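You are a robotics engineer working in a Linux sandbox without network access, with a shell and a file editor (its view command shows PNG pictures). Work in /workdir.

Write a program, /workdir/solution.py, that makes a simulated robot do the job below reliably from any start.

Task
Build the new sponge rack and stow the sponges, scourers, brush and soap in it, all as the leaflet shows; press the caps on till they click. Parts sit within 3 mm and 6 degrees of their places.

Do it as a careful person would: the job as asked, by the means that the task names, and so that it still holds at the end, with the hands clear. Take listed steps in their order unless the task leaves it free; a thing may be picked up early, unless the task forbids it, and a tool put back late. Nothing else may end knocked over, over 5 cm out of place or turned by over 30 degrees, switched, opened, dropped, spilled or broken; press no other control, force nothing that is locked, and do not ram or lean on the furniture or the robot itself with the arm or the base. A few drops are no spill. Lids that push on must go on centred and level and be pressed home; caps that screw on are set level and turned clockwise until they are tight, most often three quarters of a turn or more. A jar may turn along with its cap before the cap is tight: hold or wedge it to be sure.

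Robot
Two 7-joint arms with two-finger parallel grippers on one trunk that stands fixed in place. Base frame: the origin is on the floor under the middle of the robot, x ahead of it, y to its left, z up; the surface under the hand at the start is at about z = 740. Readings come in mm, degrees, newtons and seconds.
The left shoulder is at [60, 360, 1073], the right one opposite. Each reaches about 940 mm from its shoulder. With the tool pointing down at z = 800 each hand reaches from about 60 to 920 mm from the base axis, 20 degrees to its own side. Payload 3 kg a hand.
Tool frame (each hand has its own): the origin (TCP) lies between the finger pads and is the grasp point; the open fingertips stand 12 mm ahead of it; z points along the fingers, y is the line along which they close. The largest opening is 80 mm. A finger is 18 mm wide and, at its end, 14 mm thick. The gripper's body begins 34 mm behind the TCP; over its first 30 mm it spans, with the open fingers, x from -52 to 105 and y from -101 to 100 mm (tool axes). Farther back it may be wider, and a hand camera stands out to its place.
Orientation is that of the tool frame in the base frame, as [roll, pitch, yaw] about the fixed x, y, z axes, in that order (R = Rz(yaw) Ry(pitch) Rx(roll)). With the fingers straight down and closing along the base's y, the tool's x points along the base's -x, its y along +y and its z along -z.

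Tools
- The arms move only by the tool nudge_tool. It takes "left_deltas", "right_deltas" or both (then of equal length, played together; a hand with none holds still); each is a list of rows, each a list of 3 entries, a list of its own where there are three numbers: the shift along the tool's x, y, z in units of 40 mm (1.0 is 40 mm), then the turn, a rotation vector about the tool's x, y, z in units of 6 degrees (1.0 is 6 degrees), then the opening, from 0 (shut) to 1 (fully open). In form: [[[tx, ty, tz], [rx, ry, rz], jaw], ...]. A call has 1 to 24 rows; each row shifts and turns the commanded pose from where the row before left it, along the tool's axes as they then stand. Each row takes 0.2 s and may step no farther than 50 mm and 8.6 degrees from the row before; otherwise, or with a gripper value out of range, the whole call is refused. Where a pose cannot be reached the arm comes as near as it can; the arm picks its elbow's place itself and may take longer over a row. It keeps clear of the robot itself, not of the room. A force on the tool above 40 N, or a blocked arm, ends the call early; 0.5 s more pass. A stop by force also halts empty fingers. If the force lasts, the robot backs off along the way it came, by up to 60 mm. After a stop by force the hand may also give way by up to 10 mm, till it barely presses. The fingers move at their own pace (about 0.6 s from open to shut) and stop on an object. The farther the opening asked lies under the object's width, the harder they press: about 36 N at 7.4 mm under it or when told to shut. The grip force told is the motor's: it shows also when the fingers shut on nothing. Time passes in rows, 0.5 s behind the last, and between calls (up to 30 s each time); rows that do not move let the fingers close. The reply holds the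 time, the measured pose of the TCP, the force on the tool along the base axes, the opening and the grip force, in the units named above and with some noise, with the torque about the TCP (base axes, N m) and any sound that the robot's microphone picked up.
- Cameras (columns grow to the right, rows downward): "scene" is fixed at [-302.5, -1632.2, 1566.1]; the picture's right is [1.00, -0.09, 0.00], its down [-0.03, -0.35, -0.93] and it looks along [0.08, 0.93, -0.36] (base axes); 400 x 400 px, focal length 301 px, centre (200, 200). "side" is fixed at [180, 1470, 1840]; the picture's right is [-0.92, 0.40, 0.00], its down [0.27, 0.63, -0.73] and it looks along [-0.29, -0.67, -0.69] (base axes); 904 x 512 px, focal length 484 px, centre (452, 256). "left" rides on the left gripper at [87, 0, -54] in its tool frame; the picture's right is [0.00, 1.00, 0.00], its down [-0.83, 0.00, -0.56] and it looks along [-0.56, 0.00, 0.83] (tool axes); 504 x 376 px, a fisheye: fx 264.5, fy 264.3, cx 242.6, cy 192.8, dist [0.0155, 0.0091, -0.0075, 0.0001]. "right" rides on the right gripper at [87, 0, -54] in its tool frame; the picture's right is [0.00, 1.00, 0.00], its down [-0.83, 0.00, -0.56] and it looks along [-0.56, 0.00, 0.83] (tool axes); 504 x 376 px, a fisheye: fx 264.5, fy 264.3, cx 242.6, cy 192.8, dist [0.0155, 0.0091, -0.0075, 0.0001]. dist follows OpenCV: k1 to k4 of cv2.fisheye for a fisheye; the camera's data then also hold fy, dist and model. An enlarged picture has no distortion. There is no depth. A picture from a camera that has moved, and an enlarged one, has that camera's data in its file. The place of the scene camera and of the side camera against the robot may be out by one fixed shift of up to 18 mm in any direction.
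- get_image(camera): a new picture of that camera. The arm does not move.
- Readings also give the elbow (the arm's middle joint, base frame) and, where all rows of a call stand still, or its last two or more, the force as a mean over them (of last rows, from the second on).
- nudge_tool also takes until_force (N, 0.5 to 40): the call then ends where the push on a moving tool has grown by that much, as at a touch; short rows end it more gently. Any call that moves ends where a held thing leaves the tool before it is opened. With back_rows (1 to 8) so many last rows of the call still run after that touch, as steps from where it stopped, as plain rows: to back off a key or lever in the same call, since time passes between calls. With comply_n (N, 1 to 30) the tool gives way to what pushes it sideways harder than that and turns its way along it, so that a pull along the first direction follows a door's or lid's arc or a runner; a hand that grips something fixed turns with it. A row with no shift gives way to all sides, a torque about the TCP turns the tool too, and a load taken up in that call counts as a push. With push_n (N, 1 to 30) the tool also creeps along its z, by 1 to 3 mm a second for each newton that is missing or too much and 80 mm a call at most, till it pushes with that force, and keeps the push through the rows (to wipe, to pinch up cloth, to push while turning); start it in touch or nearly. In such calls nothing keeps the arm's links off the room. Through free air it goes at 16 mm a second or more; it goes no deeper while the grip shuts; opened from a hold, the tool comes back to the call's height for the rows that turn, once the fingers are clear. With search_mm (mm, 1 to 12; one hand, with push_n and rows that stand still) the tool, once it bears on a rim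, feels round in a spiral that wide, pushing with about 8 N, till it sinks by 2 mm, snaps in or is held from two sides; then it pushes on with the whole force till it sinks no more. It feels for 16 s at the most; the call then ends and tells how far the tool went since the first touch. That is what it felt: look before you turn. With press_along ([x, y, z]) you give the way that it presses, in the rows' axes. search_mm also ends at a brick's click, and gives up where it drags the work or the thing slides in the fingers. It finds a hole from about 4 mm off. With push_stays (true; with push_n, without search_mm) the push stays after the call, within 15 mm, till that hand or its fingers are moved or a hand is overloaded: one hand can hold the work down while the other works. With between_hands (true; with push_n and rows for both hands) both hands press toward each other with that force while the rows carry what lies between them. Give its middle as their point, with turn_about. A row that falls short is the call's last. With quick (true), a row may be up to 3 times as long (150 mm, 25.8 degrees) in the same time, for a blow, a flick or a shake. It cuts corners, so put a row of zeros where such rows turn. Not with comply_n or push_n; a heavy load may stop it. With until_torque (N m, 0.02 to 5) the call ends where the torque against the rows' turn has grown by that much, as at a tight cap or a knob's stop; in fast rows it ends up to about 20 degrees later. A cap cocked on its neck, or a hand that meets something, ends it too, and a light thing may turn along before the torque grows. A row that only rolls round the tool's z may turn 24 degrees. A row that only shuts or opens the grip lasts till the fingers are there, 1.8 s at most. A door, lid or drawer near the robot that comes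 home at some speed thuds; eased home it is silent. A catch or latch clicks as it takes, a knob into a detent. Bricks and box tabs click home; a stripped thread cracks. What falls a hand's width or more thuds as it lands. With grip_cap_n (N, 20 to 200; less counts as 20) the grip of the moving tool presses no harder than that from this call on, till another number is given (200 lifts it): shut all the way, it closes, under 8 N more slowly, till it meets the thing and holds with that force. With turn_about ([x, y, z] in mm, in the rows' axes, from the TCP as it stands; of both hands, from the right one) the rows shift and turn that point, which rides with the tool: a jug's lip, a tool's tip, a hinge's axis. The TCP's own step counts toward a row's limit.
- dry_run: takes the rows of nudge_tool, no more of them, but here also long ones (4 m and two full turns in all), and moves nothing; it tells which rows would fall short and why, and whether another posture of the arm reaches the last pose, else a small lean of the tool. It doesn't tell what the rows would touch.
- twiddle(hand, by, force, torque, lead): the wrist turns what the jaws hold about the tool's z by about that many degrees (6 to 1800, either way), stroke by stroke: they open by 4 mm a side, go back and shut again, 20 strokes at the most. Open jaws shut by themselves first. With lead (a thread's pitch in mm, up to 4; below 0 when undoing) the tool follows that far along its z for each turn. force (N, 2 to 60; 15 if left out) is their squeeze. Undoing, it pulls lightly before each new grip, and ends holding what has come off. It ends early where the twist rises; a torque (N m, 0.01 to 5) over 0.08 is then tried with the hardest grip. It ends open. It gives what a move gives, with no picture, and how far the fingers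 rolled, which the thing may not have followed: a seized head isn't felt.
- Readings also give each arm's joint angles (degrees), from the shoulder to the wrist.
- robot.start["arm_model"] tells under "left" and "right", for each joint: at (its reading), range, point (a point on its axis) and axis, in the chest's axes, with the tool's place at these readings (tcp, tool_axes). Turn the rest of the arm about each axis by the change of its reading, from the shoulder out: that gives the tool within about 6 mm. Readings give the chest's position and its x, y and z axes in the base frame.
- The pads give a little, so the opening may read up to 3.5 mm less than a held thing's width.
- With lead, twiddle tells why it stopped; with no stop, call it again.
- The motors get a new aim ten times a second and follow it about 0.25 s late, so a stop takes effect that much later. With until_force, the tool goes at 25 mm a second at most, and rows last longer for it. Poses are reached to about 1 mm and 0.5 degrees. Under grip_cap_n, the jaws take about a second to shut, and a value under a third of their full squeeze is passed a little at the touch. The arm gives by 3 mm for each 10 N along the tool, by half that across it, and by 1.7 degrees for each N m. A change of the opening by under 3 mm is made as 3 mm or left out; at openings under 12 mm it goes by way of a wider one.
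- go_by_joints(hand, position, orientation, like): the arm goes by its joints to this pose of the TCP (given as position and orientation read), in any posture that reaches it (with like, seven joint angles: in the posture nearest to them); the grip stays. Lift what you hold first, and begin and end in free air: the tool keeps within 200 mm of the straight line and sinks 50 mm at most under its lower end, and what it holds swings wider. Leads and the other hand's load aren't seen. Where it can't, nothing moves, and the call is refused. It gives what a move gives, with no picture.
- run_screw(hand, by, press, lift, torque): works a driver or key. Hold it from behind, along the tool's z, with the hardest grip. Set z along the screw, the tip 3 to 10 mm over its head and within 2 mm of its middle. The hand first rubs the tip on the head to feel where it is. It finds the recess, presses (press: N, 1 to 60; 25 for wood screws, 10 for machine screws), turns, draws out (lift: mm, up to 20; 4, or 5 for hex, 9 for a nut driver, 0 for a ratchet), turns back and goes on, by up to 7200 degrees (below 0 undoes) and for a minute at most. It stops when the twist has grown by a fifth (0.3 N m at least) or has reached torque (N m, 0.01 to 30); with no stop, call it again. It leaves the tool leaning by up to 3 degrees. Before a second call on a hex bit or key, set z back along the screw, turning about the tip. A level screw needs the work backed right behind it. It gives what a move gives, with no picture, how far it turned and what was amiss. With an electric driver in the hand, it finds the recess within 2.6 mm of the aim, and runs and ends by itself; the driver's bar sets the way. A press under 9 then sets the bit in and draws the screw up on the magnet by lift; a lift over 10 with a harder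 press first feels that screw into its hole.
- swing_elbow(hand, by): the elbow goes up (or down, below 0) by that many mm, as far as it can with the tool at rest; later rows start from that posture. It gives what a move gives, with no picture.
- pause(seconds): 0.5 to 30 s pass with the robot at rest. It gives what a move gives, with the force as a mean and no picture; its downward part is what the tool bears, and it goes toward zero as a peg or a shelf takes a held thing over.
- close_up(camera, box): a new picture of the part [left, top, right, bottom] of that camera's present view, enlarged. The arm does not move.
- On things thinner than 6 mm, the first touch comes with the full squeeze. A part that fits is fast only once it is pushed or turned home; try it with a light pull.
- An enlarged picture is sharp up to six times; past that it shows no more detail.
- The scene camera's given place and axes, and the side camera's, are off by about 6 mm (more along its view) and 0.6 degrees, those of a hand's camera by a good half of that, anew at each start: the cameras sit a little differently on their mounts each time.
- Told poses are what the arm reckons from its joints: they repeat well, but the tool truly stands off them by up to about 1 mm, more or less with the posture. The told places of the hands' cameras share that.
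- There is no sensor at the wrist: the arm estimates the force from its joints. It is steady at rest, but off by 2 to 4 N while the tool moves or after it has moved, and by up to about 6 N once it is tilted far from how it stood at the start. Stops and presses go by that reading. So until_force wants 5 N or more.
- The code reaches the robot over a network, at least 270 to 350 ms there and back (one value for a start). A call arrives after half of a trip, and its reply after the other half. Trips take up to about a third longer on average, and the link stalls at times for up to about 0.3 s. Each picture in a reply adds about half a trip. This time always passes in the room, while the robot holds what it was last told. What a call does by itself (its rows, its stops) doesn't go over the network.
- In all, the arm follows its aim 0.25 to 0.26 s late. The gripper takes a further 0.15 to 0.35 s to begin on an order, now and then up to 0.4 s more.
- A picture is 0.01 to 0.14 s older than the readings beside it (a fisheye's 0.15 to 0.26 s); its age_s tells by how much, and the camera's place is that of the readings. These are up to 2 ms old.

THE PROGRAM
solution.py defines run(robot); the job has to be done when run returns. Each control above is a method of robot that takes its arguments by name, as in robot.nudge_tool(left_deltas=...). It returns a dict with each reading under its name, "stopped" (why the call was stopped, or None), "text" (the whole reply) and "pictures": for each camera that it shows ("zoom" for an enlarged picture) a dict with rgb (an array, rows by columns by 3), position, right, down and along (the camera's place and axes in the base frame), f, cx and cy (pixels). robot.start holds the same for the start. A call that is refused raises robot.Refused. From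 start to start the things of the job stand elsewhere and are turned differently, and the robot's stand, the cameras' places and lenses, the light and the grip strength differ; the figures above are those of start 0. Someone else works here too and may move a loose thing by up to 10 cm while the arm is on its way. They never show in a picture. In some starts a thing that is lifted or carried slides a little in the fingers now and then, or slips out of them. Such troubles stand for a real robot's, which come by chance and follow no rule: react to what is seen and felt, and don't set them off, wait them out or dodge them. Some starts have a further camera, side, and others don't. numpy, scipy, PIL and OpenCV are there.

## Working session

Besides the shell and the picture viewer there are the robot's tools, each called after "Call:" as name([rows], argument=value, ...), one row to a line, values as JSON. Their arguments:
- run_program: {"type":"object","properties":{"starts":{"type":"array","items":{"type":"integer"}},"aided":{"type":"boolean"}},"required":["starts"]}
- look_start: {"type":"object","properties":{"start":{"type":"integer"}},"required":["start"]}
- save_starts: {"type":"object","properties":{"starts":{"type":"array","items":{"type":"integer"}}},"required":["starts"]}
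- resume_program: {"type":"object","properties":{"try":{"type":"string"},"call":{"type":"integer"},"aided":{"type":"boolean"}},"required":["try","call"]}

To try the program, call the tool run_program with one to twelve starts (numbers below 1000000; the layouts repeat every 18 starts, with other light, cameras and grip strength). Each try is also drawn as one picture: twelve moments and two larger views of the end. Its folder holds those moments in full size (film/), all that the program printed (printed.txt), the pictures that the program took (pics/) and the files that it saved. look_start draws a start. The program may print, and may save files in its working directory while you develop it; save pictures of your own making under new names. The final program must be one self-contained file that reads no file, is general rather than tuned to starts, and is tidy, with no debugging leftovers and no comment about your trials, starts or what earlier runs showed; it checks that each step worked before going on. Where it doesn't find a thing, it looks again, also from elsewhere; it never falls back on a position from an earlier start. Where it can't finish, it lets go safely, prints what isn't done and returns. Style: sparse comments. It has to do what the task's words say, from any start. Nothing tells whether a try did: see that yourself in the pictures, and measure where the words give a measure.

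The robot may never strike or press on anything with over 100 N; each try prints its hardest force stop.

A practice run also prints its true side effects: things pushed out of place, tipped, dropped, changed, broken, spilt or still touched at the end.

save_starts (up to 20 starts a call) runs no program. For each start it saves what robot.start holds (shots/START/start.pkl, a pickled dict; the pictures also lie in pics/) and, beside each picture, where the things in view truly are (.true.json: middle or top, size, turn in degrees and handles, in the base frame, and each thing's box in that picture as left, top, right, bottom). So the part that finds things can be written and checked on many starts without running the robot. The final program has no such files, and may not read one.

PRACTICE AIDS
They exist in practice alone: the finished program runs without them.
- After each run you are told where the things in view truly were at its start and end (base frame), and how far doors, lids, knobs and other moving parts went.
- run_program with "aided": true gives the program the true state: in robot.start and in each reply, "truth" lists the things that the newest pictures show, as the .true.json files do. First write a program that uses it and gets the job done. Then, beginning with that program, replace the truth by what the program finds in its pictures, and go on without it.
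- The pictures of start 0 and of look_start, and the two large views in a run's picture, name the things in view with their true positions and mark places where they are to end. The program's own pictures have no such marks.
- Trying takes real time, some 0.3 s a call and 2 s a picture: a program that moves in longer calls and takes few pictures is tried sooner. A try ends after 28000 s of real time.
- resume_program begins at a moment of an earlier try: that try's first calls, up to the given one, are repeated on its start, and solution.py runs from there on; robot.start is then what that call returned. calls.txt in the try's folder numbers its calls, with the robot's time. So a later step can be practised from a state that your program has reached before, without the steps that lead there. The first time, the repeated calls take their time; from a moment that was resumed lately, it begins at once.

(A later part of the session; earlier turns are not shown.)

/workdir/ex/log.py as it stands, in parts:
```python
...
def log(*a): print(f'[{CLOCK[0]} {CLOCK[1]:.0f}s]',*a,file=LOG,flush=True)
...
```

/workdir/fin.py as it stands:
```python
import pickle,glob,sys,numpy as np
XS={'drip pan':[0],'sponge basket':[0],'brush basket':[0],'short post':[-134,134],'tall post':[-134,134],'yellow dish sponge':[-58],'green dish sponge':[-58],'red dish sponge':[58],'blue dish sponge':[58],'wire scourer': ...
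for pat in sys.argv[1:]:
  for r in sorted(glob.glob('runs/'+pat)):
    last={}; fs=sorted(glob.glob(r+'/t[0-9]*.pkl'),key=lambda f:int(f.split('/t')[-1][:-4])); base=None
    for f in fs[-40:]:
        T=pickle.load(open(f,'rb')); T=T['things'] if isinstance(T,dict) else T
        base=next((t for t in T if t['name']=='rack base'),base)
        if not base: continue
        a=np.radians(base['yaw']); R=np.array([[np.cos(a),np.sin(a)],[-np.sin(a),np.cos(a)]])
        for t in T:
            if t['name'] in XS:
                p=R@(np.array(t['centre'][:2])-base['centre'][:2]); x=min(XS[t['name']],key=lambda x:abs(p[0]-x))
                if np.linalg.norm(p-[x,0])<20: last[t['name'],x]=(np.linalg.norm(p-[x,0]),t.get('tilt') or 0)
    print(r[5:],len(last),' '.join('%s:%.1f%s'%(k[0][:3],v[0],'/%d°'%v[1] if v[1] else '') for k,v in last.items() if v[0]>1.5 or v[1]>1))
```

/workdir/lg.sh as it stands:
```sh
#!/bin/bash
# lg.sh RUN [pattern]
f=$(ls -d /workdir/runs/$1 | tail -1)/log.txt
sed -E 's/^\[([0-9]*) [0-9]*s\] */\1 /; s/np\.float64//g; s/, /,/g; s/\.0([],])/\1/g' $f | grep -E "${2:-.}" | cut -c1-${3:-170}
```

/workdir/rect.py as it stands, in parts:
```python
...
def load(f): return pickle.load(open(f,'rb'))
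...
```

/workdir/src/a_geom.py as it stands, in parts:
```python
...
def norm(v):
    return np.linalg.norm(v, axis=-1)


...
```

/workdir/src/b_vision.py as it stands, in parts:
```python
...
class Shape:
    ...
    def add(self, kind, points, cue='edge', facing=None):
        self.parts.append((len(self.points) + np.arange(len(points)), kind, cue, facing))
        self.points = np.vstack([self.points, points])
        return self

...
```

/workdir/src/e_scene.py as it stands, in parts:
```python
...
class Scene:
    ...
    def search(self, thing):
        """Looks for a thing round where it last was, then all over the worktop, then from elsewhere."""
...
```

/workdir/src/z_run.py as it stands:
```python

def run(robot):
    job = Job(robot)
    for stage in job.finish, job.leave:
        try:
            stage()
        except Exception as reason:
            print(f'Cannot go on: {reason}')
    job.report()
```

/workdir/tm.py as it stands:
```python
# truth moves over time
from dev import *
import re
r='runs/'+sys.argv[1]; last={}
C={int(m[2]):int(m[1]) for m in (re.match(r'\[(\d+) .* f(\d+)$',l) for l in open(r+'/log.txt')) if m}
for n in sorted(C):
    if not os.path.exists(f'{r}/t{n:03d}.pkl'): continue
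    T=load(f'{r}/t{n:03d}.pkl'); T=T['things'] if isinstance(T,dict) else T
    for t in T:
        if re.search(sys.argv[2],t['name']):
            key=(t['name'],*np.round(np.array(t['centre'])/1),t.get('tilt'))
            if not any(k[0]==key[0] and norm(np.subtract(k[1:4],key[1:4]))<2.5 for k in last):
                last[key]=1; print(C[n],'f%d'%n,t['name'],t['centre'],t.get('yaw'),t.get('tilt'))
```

```bash
cd /workdir; python fin.py '028*'; python sits.py '028*'; for s in 59 65 54 56 61 62 64; do echo == $s; ./lg.sh 028_start$s 'TROUB|MISS|SEARCH|DETOUR|SITS (yel|red)' 130; done; python tm.py 028_start64 'yellow|base'; python tm.py 028_start56 'red dish'
```

```text
028_start54 15 dri:2.2 yel:2.2 wir:1.6
028_start56 15 red:2.3 blu:2.0
028_start57 15 
028_start59 15 dri:2.0
028_start61 15 dri:2.0 blu:2.0 wir:2.0
028_start62 15 
028_start64 15 sho:1.7 tal:1.7 yel:3.2 wir:2.1 soa:1.8
028_start65 15 dri:2.2 yel:1.5 gre:1.5 red:1.6 wir:1.7 wir:2.0 pot:2.5
drip pan  n9 true [0.4, 0.6]±[1.1, 1.1] max 2.2 | seen [0.2, 0.5]±[1.1, 0.8] | seen-true [-0.2, -0.1]±[0.6, 0.6] | abs meas err [-0.0, 0.3]±[0.5, 0.7]
post      n32 true [0.0, 0.1]±[0.7, 0.4] max 1.7 | seen [-0.2, -0.0]±[0.5, 0.4] | seen-true [-0.2, -0.1]±[0.7, 0.4] | abs meas err [-0.1, -0.1]±[0.6, 0.5]
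basket    n16 true [0.2, -0.1]±[0.7, 0.4] max 1.4 | seen [0.2, 0.0]±[0.5, 0.4] | seen-true [-0.0, 0.1]±[0.6, 0.4] | abs meas err [-0.0, 0.2]±[0.5, 0.6]
sponge    n42 true [0.1, -0.6]±[1.0, 1.3] max 4.1 | seen [-0.1, -0.6]±[0.7, 1.2] | seen-true [-0.1, -0.0]±[0.5, 0.4] | abs meas err [-0.1, 0.0]±[0.5, 0.5]
scourer   n38 true [0.2, -0.1]±[0.8, 1.3] max 4.5 | seen [0.1, -0.1]±[0.7, 1.3] | seen-true [-0.1, -0.0]±[0.5, 0.5] | abs meas err [0.1, 0.0]±[0.5, 0.5]
brush     n19 true [-0.2, -0.2]±[1.1, 0.9] max 2.5 | seen [-0.3, -0.3]±[0.9, 0.8] | seen-true [-0.2, -0.0]±[0.7, 0.5] | abs meas err [0.1, 0.1]±[0.5, 0.4]
soap      n16 true [0.6, -0.0]±[0.6, 0.6] max 1.8 | seen [0.3, 0.1]±[0.6, 0.6] | seen-true [-0.3, 0.2]±[0.8, 0.4] | abs meas err [0.1, 0.3]±[0.8, 0.5]
0 1 54 true>2.6: 0 >3: 0
1 1.5 26 true>2.6: 0 >3: 0
1.5 1.8 17 true>2.6: 0 >3: 0
1.8 2.1 6 true>2.6: 0 >3: 0
2.1 2.5 7 true>2.6: 2 >3: 0
2.5 9 5 true>2.6: 5 >3: 4
== 59
209 TROUBLE in pick the left arm stands badly for carrying the drip pan
423 SITS yellow sponge [0.1,-0.8] 0.6 0.2
469 MISS red sponge [-2.7,1.8] 0.9 6.1
510 MISS red sponge [1.6,-1.9] 0.1 0.6
552 SITS red sponge [-1.6,-0.6] 0.0 0.7
592 MISS green sponge [-0.7,-4] 0.1 0.4
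941 MISS scourer [1.1,1.6] 0.4 0.2
979 MISS scourer [-1.4,-1.5] 0.5 0.4
1096 MISS brush [-1.9,-1.3] 1.5 0.0
== 65
182 SEARCH soap
292 TROUBLE in advance no clear way for the left arm
523 SITS yellow sponge [-0.3,0.6] 1.0 0.1
570 SITS red sponge [-0.5,-0.6] 0.2 0.1
918 MISS scourer [-0.8,1.5] 1.0 0.4
1034 MISS brush [1.9,0.5] 1.6 0.0
== 54
216 TROUBLE in advance no clear way for the left arm
433 MISS yellow sponge [0.2,-1.8] 0.1 0.1
472 MISS yellow sponge [-0,-1.8] 0.1 0.3
511 SITS yellow sponge [0.7,-1] 0.2 0.1
552 SITS red sponge [-0.4,-1.6] 0.1 0.3
783 TROUBLE in advance the brush basket does not go down into its place
812 SEARCH brush basket
1018 MISS scourer [0.6,2.4] 0.7 0.1
== 56
240 MISS drip pan [0.9,1.4] 6.9 1.8
394 TROUBLE in pick the fingers have no proper hold of the sponge basket
404 SEARCH sponge basket
503 SITS yellow sponge [0.6,-0.1] 0.7 0.1
547 SITS red sponge [0.5,0] 0.4 0.2
592 MISS green sponge [0.4,2.5] 0.4 0.4
671 MISS blue sponge [1.5,1.9] 0.3 0.2
== 61
406 SITS yellow sponge [0.2,-1.6] 0.2 0.3
452 SITS red sponge [0.3,-0.8] 0.4 0.3
722 TROUBLE in advance the cap does not go down into its place
== 62
448 SITS yellow sponge [0.4,-0.9] 0.2 0.2
490 MISS red sponge [0.8,-1.9] 0.2 0.0
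532 SITS red sponge [0.3,-0.1] 0.2 0.6
793 TROUBLE in pick the cap is no longer where it was
800 SEARCH cap
901 MISS scourer [-1.4,-4.6] 1.3 0.1
1014 MISS brush [-1.7,-1.6] 1.2 0.0
== 64
432 SITS yellow sponge [-0.3,-1.3] 1.0 0.1
475 SITS red sponge [-0.4,0.6] 0.5 0.6
514 MISS green sponge [-0.6,-2.6] 0.4 0.3
856 MISS scourer [1.2,2.1] 0.7 0.2
107 f0 rack base [511.0, 247.0, 753.0] -91.0 0
107 f0 yellow dish sponge [400.0, 0.0, 764.0] -87.0 0
418 f167 yellow dish sponge [401.0, 0.0, 809.0] -87.0 0
420 f168 yellow dish sponge [513.0, 303.0, 821.0] -91.0 0
432 f169 yellow dish sponge [513.0, 303.0, 788.0] -91.0 0
106 f0 red dish sponge [347.0, -153.0, 762.0] -172.0 0
533 f211 red dish sponge [347.0, -153.0, 807.0] -172.0 0
535 f212 red dish sponge [574.0, 85.0, 816.0] 88.0 0
547 f213 red dish sponge [575.0, 85.0, 786.0] 88.0 0
```

```bash
cd /workdir && cat > t42.py <<'EOF'
import glob,re,ast,collections,numpy as np,pickle
D=collections.defaultdict(list)
for r in sorted(glob.glob('runs/02[3-8]*')):
    cur=None; seen=set()
    for l in open(r+'/log.txt'):
        m=re.search(r'\] plan (.*?) (left|right)  slant (\d+)->(\d+) yaw (-?\d+)->(-?\d+).*goal (\[.*?\])',l)
        if m: cur=dict(name=m[1],arm=m[2],slant=int(m[4]),yaw=int(m[6]),goal=ast.literal_eval(m[7]),tr=[],slid=0)
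        if 'DETOUR' in l or 'TROUBLE' in l: cur=None
        if not cur: continue
        m=re.search(r'TRUE .* in tool (\[.*?\]) est (\[.*?\])',l)
        if m: cur['tr'].append(np.subtract(ast.literal_eval(m[1]),ast.literal_eval(m[2])))
        if 'SLID' in l: cur['slid']=1
        m=re.search(r'release .* thing (\[.*?\])',l)
        if m: cur['rel']=np.subtract(ast.literal_eval(m[1]),cur['goal'])[:3]
        m=re.search(r'(SITS|MISS) (.*?) (\[.*?\])',l)
        if m and m[2]==cur['name'] and cur['tr'] and 'rel' in cur:
            a=np.radians(cur['yaw']); R=np.array([[-np.cos(a),-np.sin(a)],[-np.sin(a),np.cos(a)]]); e=np.array(ast.literal_eval(m[3]))
            key=(cur['name'],round(cur['goal'][1]/25)); again=key in seen; seen.add(key)
            k='sponge' if cur['name'].endswith(' sponge') else cur['name']
            if np.linalg.norm(e)<7 and k in('sponge','scourer','brush','soap','drip pan'): D[k,cur['arm'],again].append([*R@e,*cur['tr'][0],*cur['tr'][-1],*R@cur['rel'][:2],cur['rel'][2],*cur['rel'][:2],cur['slid'],cur['slant']])
            cur=None
f=lambda a:'%s±%s'%(np.median(a,0).round(1).tolist(),a.std(0).round(1).tolist())
for k,v in sorted(D.items()):
    v=np.array(v)
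    if len(v)>6: print(*k,len(v),'seen',f(v[:,:2]),'hand',f(v[:,5:8]),'arm',f(v[:,8:11]),'armW',f(v[:,11:13]))
v=np.vstack([v for k,v in D.items() if k[0]=='sponge'])
for n,k in ('slid',v[:,13]>0),('not',v[:,13]==0),('slant',v[:,14]>5),('straight',v[:,14]<=5): print(n,k.sum(),f(v[k,:2]),f(v[k,5:8]))
EOF
python t42.py | sed 's/, /,/g'; python - <<'EOF'
import pickle,glob,re
for run,name in ('028_start56','red dish'),('028_start64','yellow dish'),('023_start29','yellow dish'),('025_start37','yellow dish'):
    last=None
    for l in open(f'/workdir/runs/{run}/log.txt'):
        m=re.search(r' f(\d+)$',l)
        if not m: continue
        T=pickle.load(open(f'/workdir/runs/{run}/t{int(m[1]):03d}.pkl','rb')); T=T['things'] if isinstance(T,dict) else T
        for t in T:
            if name in t['name'] and t['centre']!=last and 780<t['centre'][2]<790: last=t['centre']; print(run,last,l[:60].strip())
EOF
```

```text
brush right False 36 seen [0.2,-0.1]±[1.1,0.6] hand [0.4,-0.0,-0.8]±[1.2,0.4,1.0] arm [-0.0,-0.0,0.0]±[0.5,0.4,0.9] armW [0.1,-0.0]±[0.5,0.4]
brush right True 9 seen [0.5,-0.0]±[0.4,0.6] hand [1.5,0.2,-1.1]±[0.2,0.3,0.7] arm [-0.2,0.0,-0.4]±[0.3,0.3,0.3] armW [0.3,0.1]±[0.3,0.3]
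drip pan left False 35 seen [-0.3,-0.3]±[0.9,0.9] hand [-0.6,-0.2,0.1]±[0.7,0.7,2.6] arm [-0.0,0.1,0.8]±[0.6,0.8,1.2] armW [0.0,0.0]±[0.8,0.6]
drip pan left True 9 seen [-0.7,0.2]±[0.4,0.9] hand [-0.9,0.2,-0.2]±[0.3,0.6,1.0] arm [0.0,0.0,0.7]±[0.3,0.7,0.6] armW [0.0,0.0]±[0.7,0.3]
drip pan right False 12 seen [-0.5,-0.0]±[0.8,0.7] hand [-0.2,-0.3,-0.2]±[0.7,0.5,1.6] arm [-0.3,-0.1,1.1]±[0.5,0.6,1.5] armW [0.1,0.3]±[0.6,0.5]
scourer left False 8 seen [0.7,0.0]±[1.2,0.9] hand [1.6,-0.1,-0.5]±[1.2,0.4,0.3] arm [-0.0,0.1,-0.1]±[0.4,0.3,1.1] armW [0.2,0.0]±[0.3,0.4]
scourer right False 71 seen [0.6,-0.2]±[1.8,0.6] hand [0.2,0.1,-1.2]±[1.4,0.5,0.9] arm [0.1,0.0,-0.4]±[0.4,0.4,0.7] armW [0.0,-0.1]±[0.4,0.4]
scourer right True 27 seen [0.3,0.1]±[1.4,0.6] hand [0.6,-0.1,-0.6]±[1.1,0.4,0.8] arm [-0.0,0.0,0.0]±[0.4,0.4,0.4] armW [0.0,0.1]±[0.4,0.4]
soap right False 32 seen [-0.2,-0.1]±[1.1,0.8] hand [-0.4,0.1,-0.5]±[0.7,0.4,0.7] arm [0.0,0.1,0.2]±[0.5,0.5,0.6] armW [-0.1,0.2]±[0.4,0.5]
sponge left False 151 seen [-0.5,0.1]±[1.1,0.7] hand [-1.1,-0.1,1.0]±[1.0,0.5,0.9] arm [-0.1,0.1,0.5]±[0.4,0.4,0.7] armW [0.1,-0.1]±[0.4,0.4]
sponge left True 46 seen [-0.1,0.1]±[1.0,0.6] hand [-0.9,-0.1,0.6]±[0.8,0.5,0.8] arm [-0.0,0.1,0.4]±[0.4,0.3,0.6] armW [0.1,0.0]±[0.3,0.4]
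sponge right False 18 seen [-0.8,0.2]±[1.8,0.7] hand [-0.9,0.0,0.3]±[1.3,0.6,2.2] arm [-0.1,0.1,0.2]±[0.3,0.3,0.3] armW [-0.1,0.1]±[0.3,0.3]
slid 24 [-0.7,0.1]±[1.8,0.6] [-1.3,-0.2,0.6]±[1.6,0.7,1.9]
not 191 [-0.5,0.1]±[1.0,0.7] [-1.0,-0.1,0.8]±[0.9,0.4,0.9]
slant 21 [-0.9,0.2]±[1.9,1.0] [-1.5,-0.1,0.9]±[1.8,0.5,2.1]
straight 194 [-0.5,0.1]±[1.0,0.7] [-1.0,-0.1,0.8]±[0.9,0.5,0.9]
028_start56 [575.0, 85.0, 786.0] [547 1258s]  refine red sponge [574.9, 85.5, 773.6, -92.1, 0
028_start56 [576.0, 85.0, 786.0] [698 1589s]  grip blue sponge [0.94] best 0.94 [-0.1, 0.0, 0
028_start56 [575.0, 84.0, 786.0] [712 1612s]  refine blue sponge [574.6, 84.1, 797.6, 87.7, 0
028_start56 [575.0, 83.0, 786.0] [794 1796s]  refine tall post [571.4, 8.9, 800.5, -2.6, 0.0]
028_start56 [575.0, 84.0, 786.0] [843 1912s]  refine brush basket [577.0, 143.7, 870.3, 87.7,
028_start56 [575.0, 83.0, 786.0] [940 2150s]  refine cap [571.2, 8.9, 898.5, 143.3, 0.0] 0.85
028_start64 [513.0, 303.0, 788.0] [432 1035s]  refine yellow sponge [512.3, 303.4, 772.9, 88.4
028_start64 [513.0, 302.0, 788.0] [554 1298s]  refine green sponge [512.6, 304.8, 801.4, 88.7,
023_start29 [613.0, 270.0, 788.0] [519 1030s]  refine yellow sponge [612.4, 269.5, 773.4, 94.8
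023_start29 [614.0, 265.0, 788.0] [561 1116s]  refine yellow sponge [613.8, 266.1, 774.4, 95.3
023_start29 [613.0, 264.0, 788.0] [650 1314s]  refine green sponge [611.5, 273.6, 801.9, 95.5,
023_start29 [614.0, 264.0, 788.0] [680 1380s]  grip green sponge [0.97] best 0.97 [-0.2, 0.1,
023_start29 [614.0, 263.0, 788.0] [898 1815s]  refine green sponge [612.7, 267.2, 801.9, 95.9,
025_start37 [526.0, 156.0, 788.0] [469 1102s]  refine yellow sponge [526.4, 157.0, 774.0, 90.0
025_start37 [524.0, 157.0, 788.0] [508 1180s]  refine yellow sponge [524.7, 158.4, 773.7, 90.3
025_start37 [526.0, 157.0, 788.0] [665 1508s]  grip green sponge [0.98] best 0.98 [-0.0, 0.4,
025_start37 [526.0, 158.0, 788.0] [826 1859s]  refine tall post [525.5, 233.3, 800.1, -0.1, 0.
```

```bash
cd /workdir && ls && cat build.py && wc -l src/* && cat src/f_job.py
```

```text
M0L.npy
base_x.py
build.py
dev.py
err.py
ex
fin.py
gd.py
ge.py
ge2.py
ge3.py
j.sh
lg.sh
mc.py
mcv.py
mem.log
mont.py
moves.py
p.py
p2.py
pics
rect.py
res.py
runs
sh.py
shares.py
shots
sim.py
sits.py
slides.py
solution.py
src
src_old
start0
sub.py
t1.py
t10.py
t11.py
t12.py
t13.py
t14.py
t15.py
t16.py
t17.py
t18.py
t2.py
t20.py
t21.py
t22.py
t23.py
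t24.py
t25.py
t26.py
t27.py
t28.py
t29.py
t3.py
t30.py
t31.py
t32.py
t33.py
t34.py
t35.py
t36.py
t37.py
t38.py
t39.py
t4.py
t40.py
t41.py
t42.py
t5.py
t6.py
t7.py
t8.py
t9.py
tm.py
tr.py
v
import glob,sys
src=''.join(open(f).read() for f in sorted(glob.glob('/workdir/src/[a-y]_*.py')))
src+=''.join(open(f).read() for f in (sys.argv[1:] or ['/workdir/src/z_run.py']))
open('/workdir/solution.py','w').write(src); compile(src,'s','exec')
   115 src/a_geom.py
   399 src/b_vision.py
   175 src/c_parts.py
   280 src/d_arm.py
   379 src/e_scene.py
   268 src/f_job.py
   373 src/g_job.py
     9 src/z_run.py
  1998 total
# ---------------------------------------------------------------- planning

LIFT, HOVER = 45.0, 35.0
NEAR = 135.0    # a thing within this distance of a grip may be in the hand's way
LEEWAYS = 1.7, 1.7, 1.8, 2.0, 2.4, 3.0, 7.5     # how far off a thing may sit, by the efforts to set it right


@dataclass(eq=False)
class Slot:
    """A place in the rack: by a point on the part that bears it, or between two such parts."""
    kind: Kind
    parents: list
    x: float
    height: float           # of its underside above the base's
    depth: float = 0.0      # how far it slides into or onto its parents
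    thing: Thing = None
    tries: int = 0
    efforts: int = 0
    done: bool = False
    true: bool = False      # it sits within the job's limits
    allowance: np.ndarray = field(default_factory=lambda: np.eye(4))

    @property
    def guided(self):
        return self.depth > 0 or self.kind is PAN

    @property
    def goal(self):
        if not self.parents:
            return self.thing.pose
        first = self.parents[0]
        points = [apply(p.thing.pose, (0, 0, 0 if p.kind.period else p.kind.high[2])) for p in self.parents]
        yaw = heading(first.goal[:3, 0])
        if len(points) > 1 or first.kind.period:
            yaw += wrap(heading(points[1] - points[0] if len(points) > 1 else first.thing.pose[:3, 0]) - yaw, 180)
        halfway = (first.goal + first.thing.pose)[:3, 3] / 2    # between where the parent belongs and where it is
        x, y, _ = np.mean(points, 0) if self.depth else halfway
        return flat(x, y, halfway[2] - first.height + self.height, yaw) @ shift(self.x)


def leaflet_steps(base):
    """The leaflet's steps in order; x runs to the right as seen from the rack's teal front."""
    base = Slot(BASE, [], 0, 0, thing=base)
    pan = Slot(PAN, [base], 0, 7)
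    short = [Slot(SHORT_POST, [base], x, 7, 20) for x in (-PITCH, PITCH)]
    lower = Slot(SPONGE_BASKET, short, 0, 31, 32)
    sponges = [Slot(kind, [lower], x, height) for kind, x, height in
               ((YELLOW, -58, 34), (RED, 58, 34), (GREEN, -58, 62), (BLUE, 58, 58))]
    tall = [Slot(TALL_POST, [post], 0, 61, 18) for post in short]
    upper = Slot(BRUSH_BASKET, tall, 0, 129, 24)
    caps = [Slot(CAP, [post], 0, 159, 10) for post in tall]
    rest = [Slot(kind, [upper], x, 132) for kind, x in ((SCOURER, 87), (SCOURER, 29), (BRUSH, -29), (SOAP, -87))]
    return [[pan], short, [lower], sponges[:2], sponges[2:], tall, [upper], caps, rest]


@dataclass
class Way:
    """Which hand takes a thing, how, and where it is put down."""
    arm: Arm
    grip: np.ndarray
    width: float
    opening: float              # of the fingers as they come
    parting: float = OPEN       # and as they go
    goal: np.ndarray = None
    depth: float = 0.0
    final: bool = False


def alike(kind, pose):
    """All poses in which the thing sits as it does in this one."""
    return [pose @ turn(Z, yaw) for yaw in range(0, 360, kind.period or 15)]


def miss(kind, pose, goal):
    """How a thing misses its goal: sideways, by its highest corner, and in degrees."""
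    turned = min(gap(pose, same)[1] for same in alike(kind, goal)) if kind.period else angle(pose[:3, 2], goal[:3, 2])
    high = abs(apply(pose, kind.hull) - apply(goal, kind.hull))[:, 2].max()
    return (apply(pose, kind.middle) - apply(goal, kind.middle)) * [1, 1, 0], high, turned


def backed(tool, distance):
    """The tool drawn back as nearly upward as it can without its fingers moving sideways."""
    return shift(*distance * unit(Z - tool[:3, 1] * tool[2, 1])) @ tool


def overhead(tool):
    """The tool straight above, clear of any loose thing."""
    return raised(tool, max(0, 5 - Space(floor=TALLEST).clearance(tool, np.append(finger_boxes(OPEN), HAND, 0))))


def grips(kind, pose):
    """Ways to take the thing where it lies, as (cost, tool in its frame, width)."""
    lying = 35 < tilt(pose) < 145
    across = heading(np.cross(pose[2, :3], Z)) + 90 if 1 < tilt(pose) < 179 else 0
    backs = (0, 3, 5.5) if kind.rolls and lying else (0, 2.5, 4) if kind.soft else (0, 2.5, 5.5, 9) if kind is CAP else (0,)
    found = []
    for rank, (point, way, width) in enumerate(kind.holds):
        yaws = (way, way + 180) if way is not None else across + np.arange(0, 360, 180 if lying else 15)
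        leans = range(-180, 180, 15) if kind.rolls else range(-45, 46, 15) if way is None else (0, -10, 10, -20, 20)
        for yaw, lean, back in itertools.product(yaws, leans, backs):
            cost = 4 * rank + 0.6 * abs(lean) + back + back ** 2 / 2 + 2 * kind.soft * max(0, abs(point[0]) - 20)
            found.append((cost, tool_down(point, yaw, lean), back, width))
    if kind is CAP and lying:
        for yaw, flip, back in itertools.product(range(0, 360, 15), (90, -90), (3, 6.5, 10, 12)):
            found.append((76 + 2 * back, flat(*kind.middle, across + yaw) @ turn(X, flip), back, kind.high[2]))
    for cost, grip, back, width in found:
        tool = pose @ grip @ shift(z=-3)
        slant = angle(tool[:3, 2], -Z)
        if slant < 50 and abs(tool[2, 1]) < 0.5:
            corner = 9 * (abs(tool[2, 0]) - tool[2, 2] - 1)    # how much deeper a slanted fingertip reaches
            tool = raised(tool, back + corner) if lying else tool @ shift(z=-back)
            yield cost + 0.4 * slant + 60 * abs(tool[2, 1]), inverse(pose) @ tool, width


def remembered(method):
    """Keeps a method's answers for a pose and whatever else it is given."""
    def recall(self, pose, *rest):
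        key = method, pose.round(1).tobytes(), *rest
        if key not in self.memory:
            self.memory[key] = method(self, pose, *rest)
        return self.memory[key]
    return recall


class Planner:
    """Finds a hand, a grip and a route for a thing; daring adds to all clearances."""

    def __init__(self, scene, thing, favourite, space=None, daring=0.0):
        self.scene, self.thing, self.kind = scene, thing, thing.kind
        self.favourite, self.daring = favourite, daring
        self.space = space or scene.space(thing)
        self.itself = Space([thing.kind.cloud], floor=-np.inf)
        self.memory = {}

    @remembered
    def room(self, tool, opening):
        """The clearance of the tool at a thing and on its way there; the hand's counts less than the fingers'."""
        least = self.space.FAR
        for pose in tool, backed(tool, 12), backed(tool, 30):
            if least > -self.daring:
                least = min(least, self.space.clearance(pose, finger_boxes(opening)), self.space.clearance(pose, HAND) - 3)
        return least + self.daring

    @remembered
    def posture(self, tool, arm):
        joints = arm.posture(tool)
        return joints if joints is not None and self.space.spares(arm, joints) else None

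    def passes(self, pose, grip, opening):
        """Whether fingers that far open come and go without catching on the thing itself."""
        return all(self.itself.clearance(inverse(pose) @ backed(pose @ grip, distance), finger_boxes(opening)) > 0.5
                   for distance in (0, 12, 24))

    @remembered
    def opening(self, grip, width, pose):
        """The best opening to come with, as (what its tightness costs, opening), or None."""
        pose = np.reshape(pose, (4, 4))
        if self.itself.clearance(grip, HAND) > 1:
            rooms = [(min(self.room(pose @ grip, width + spare), spare / 2), spare) for spare in (8, 13, 4, 20, 28)]
            for room, spare in sorted(rooms, key=lambda option: -round(min(option[0], 10), 1)):
                jaws = np.array([((-9, 9), np.array([-0.5, 0.5]) * (width + spare), (-34, 10))])
                if room > 0.5 and self.space.clearance(pose @ grip, jaws) > 0 and self.passes(pose, grip, width + 0.75 * spare):
                    return 5 * max(0, 6 - room), min(width + spare, OPEN)

    def picks(self, pose, limit=lambda: np.inf):
        """Ways to take the thing from that pose, with their costs, as long as these stay under the limit."""
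        options = []
        for (cost, grip, width), arm in itertools.product(grips(self.kind, pose), self.scene.arms):
            tool = pose @ grip
            way = tool[:3, 3] - arm.shoulder
            cost += abs(wrap(heading(tool[:3, 1]) - 90 - heading(way))) / 10 + max(0, norm(way[:2]) - 650) / 10 + 3 * arm.crowding(tool)
            cost += sum(8 + 14 * (gap(tool, old)[1] < 20) for other, old in self.thing.attempts if other is arm)
            failures = sum(norm((tool - old)[:3, 3]) < 8 and abs(tool[:3, 1] @ old[:3, 1]) > 0.94
                           and angle(tool[:3, 2], old[:3, 2]) < 25 for _, old in self.thing.attempts)
            if failures < 2 or self.daring > 0:
                options.append((cost + 25 * failures + 30 * (arm is not self.favourite), arm, grip, width))
        for cost, arm, grip, width in sorted(options, key=lambda option: option[0]):
            opening = cost < limit() and self.opening(grip, width, tuple(pose.flat))
            if opening and cost + opening[0] < limit() and all(self.posture(tool, arm) is not None for tool in (pose @ grip, overhead(pose @ grip))):
                yield cost + opening[0], Way(arm, grip, width, opening[1])

    def can_pick(self):
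        return any(self.picks(self.thing.pose))

    def way(self, goals, depth=0.0, pose=None):
        """The best way to one of the goals, from where the thing is or from that pose."""
        pose = self.thing.pose if pose is None else pose
        least, best = np.inf, None
        for cost, way in self.picks(pose, lambda: least - 3):
            way.depth = depth
            for extra, goal, parting in sorted(self.endings(way, pose, goals), key=lambda ending: ending[0]):
                if cost + extra < least - 3 and self.carries(way, pose @ way.grip, goal @ way.grip):
                    least, best, way.goal, way.parting = cost + extra, way, goal, parting
        return best

    def endings(self, way, pose, goals):
        """The goals at which the fingers can let go, as (cost, goal, opening)."""
        parting = next((way.width + spare for spare in (6, 14, 30) if self.passes(goals[0], way.grip, way.width + 0.8 * spare)), None)
        for goal in goals if parting else ():
            room = self.room(goal @ way.grip, parting)
            if room > 0.3:
                yield gap(pose, goal)[1] / 10 + 6 * max(0, 4 - room), goal, parting

    def carries(self, way, start, end, joints=None):
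        arm, lifted, above = way.arm, raised(start, LIFT), raised(end, way.depth + HOVER)
        if self.posture(end, arm) is None:
            return False
        joints = self.space.trace(arm, self.posture(start, arm) if joints is None else joints, between(start, lifted, 30))
        route = joints is not None and self.space.route(arm, lifted, joints, above, way.width, (self.kind, way.grip))
        return bool(route) and self.space.trace(arm, route[1], between(above, end, 30)) is not None

    def spots(self, near, shun=()):
        """Roomy places on the mats, handy ones first."""
        reach = norm(self.kind.hull[:, :2]).max() + 4
        grids = [apply(pose, box(*(np.arange(-h, h, 10) for h in half - reach - 15), (0,)).reshape(-1, 3)) for pose, half in self.scene.mats]
        spots, points = np.vstack([np.zeros((0, 3)), *grids]), self.space.points
        room = cKDTree(points[points[:, 2] > MAT + 2, :2]).query(spots[:, :2])[0] - reach
        chosen = []
        for k in np.argsort(norm(spots - near) / 5 - np.minimum(room, 90)):
            apart = all(norm((spots[k] - other)[:2]) > NEAR + self.kind.size + 5 for other in shun)
            if room[k] > 8 and apart and all(norm(spots[k] - other) > 60 for other in chosen):
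                chosen.append(spots[k])
        return chosen[:6]

    def rests(self, spots):
        """Ways to put the thing down at the spots, upright if possible; an upturned one is tipped to fall on its side."""
        kind, poses = self.kind, []
        for degrees in (110, 120) if tilt(self.thing.pose) > 135 else (0, 90) if kind.rolls else (0,):
            yaws = range(0, 360 if degrees else kind.period or 1, 45)
            poses += [flat(*spot, yaw) @ kind.tipped(degrees) for spot in spots for yaw in yaws]
        return filter(None, (self.way(alike(kind, pose)) for pose in poses))

    def aside(self, *shun):
        """A way to a place on a mat that is away from these points."""
        return next(self.rests(self.spots(self.thing.centre, shun)), None)

    def lanes(self):
        """Short, clear ways over the worktop for the thing, as (a frame at its rear end that points ahead, its last pose)."""
        pose, hull = self.thing.pose, self.thing.outline()
        ground = cv2.convexHull(np.float32(np.vstack([*self.scene.fixed, self.scene.base.outline()])[:, :2]))
        lying = self.kind.rolls and 35 < tilt(pose) < 145
        yaws = heading(pose[:3, 2 if lying else 0]) + np.arange(0, 360, 180 if lying else 90 if self.kind.period else 30)
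        for distance, yaw in itertools.product((40, 60, 80), yaws):
            lane = flat(*self.thing.centre[:2], hull[:, 2].min(), yaw)
            low, high = (bound(apply(inverse(lane), hull), 0) for bound in (np.min, np.max))
            goal = shift(*distance * lane[:3, 0]) @ pose
            if (self.space.clearance(lane, np.column_stack([low * [0, 1, 0] + 6 * Z, high + distance * X])[None]) > -1
                    and cv2.pointPolygonTest(ground, goal[:2, 3].tolist(), False) > 0):
                yield lane @ shift(low[0]), goal

    def shove(self, goals, depth):
        """A way to slide a low thing with the shut fingertips, to where it can be taken better."""
        pose, stuck = self.thing.pose, not self.can_pick()
        for lane, goal in self.lanes() if np.ptp(self.thing.outline()[:, 2]) < 45 else ():
            if not (any(self.picks(goal)) if stuck else self.way(goals, depth, goal)):
                continue
            for (back, yaw), height, arm in itertools.product(((13, 0), (13, 180), (18, 90), (18, -90)), (17, 25), self.scene.arms):
                grip = inverse(pose) @ lane @ tool_down((-back, 0, height), yaw)
                path = between(pose @ grip, goal @ grip, 10) + [pose @ grip, overhead(pose @ grip)]
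                if all(self.room(tool, 0) > 1.5 and self.posture(tool, arm) is not None for tool in path):
                    return Way(arm, grip, 0, 0, goal=goal)

    def detour(self, goals, depth):
        """A way to a place on a mat from where the thing can be taken better."""
        pose = self.thing.pose
        for way in self.rests(self.spots((pose + goals[0])[:3, 3] / 2)) if self.can_pick() else ():
            if tilt(pose) > 135 or self.way(goals, depth, way.goal):
                return way
```

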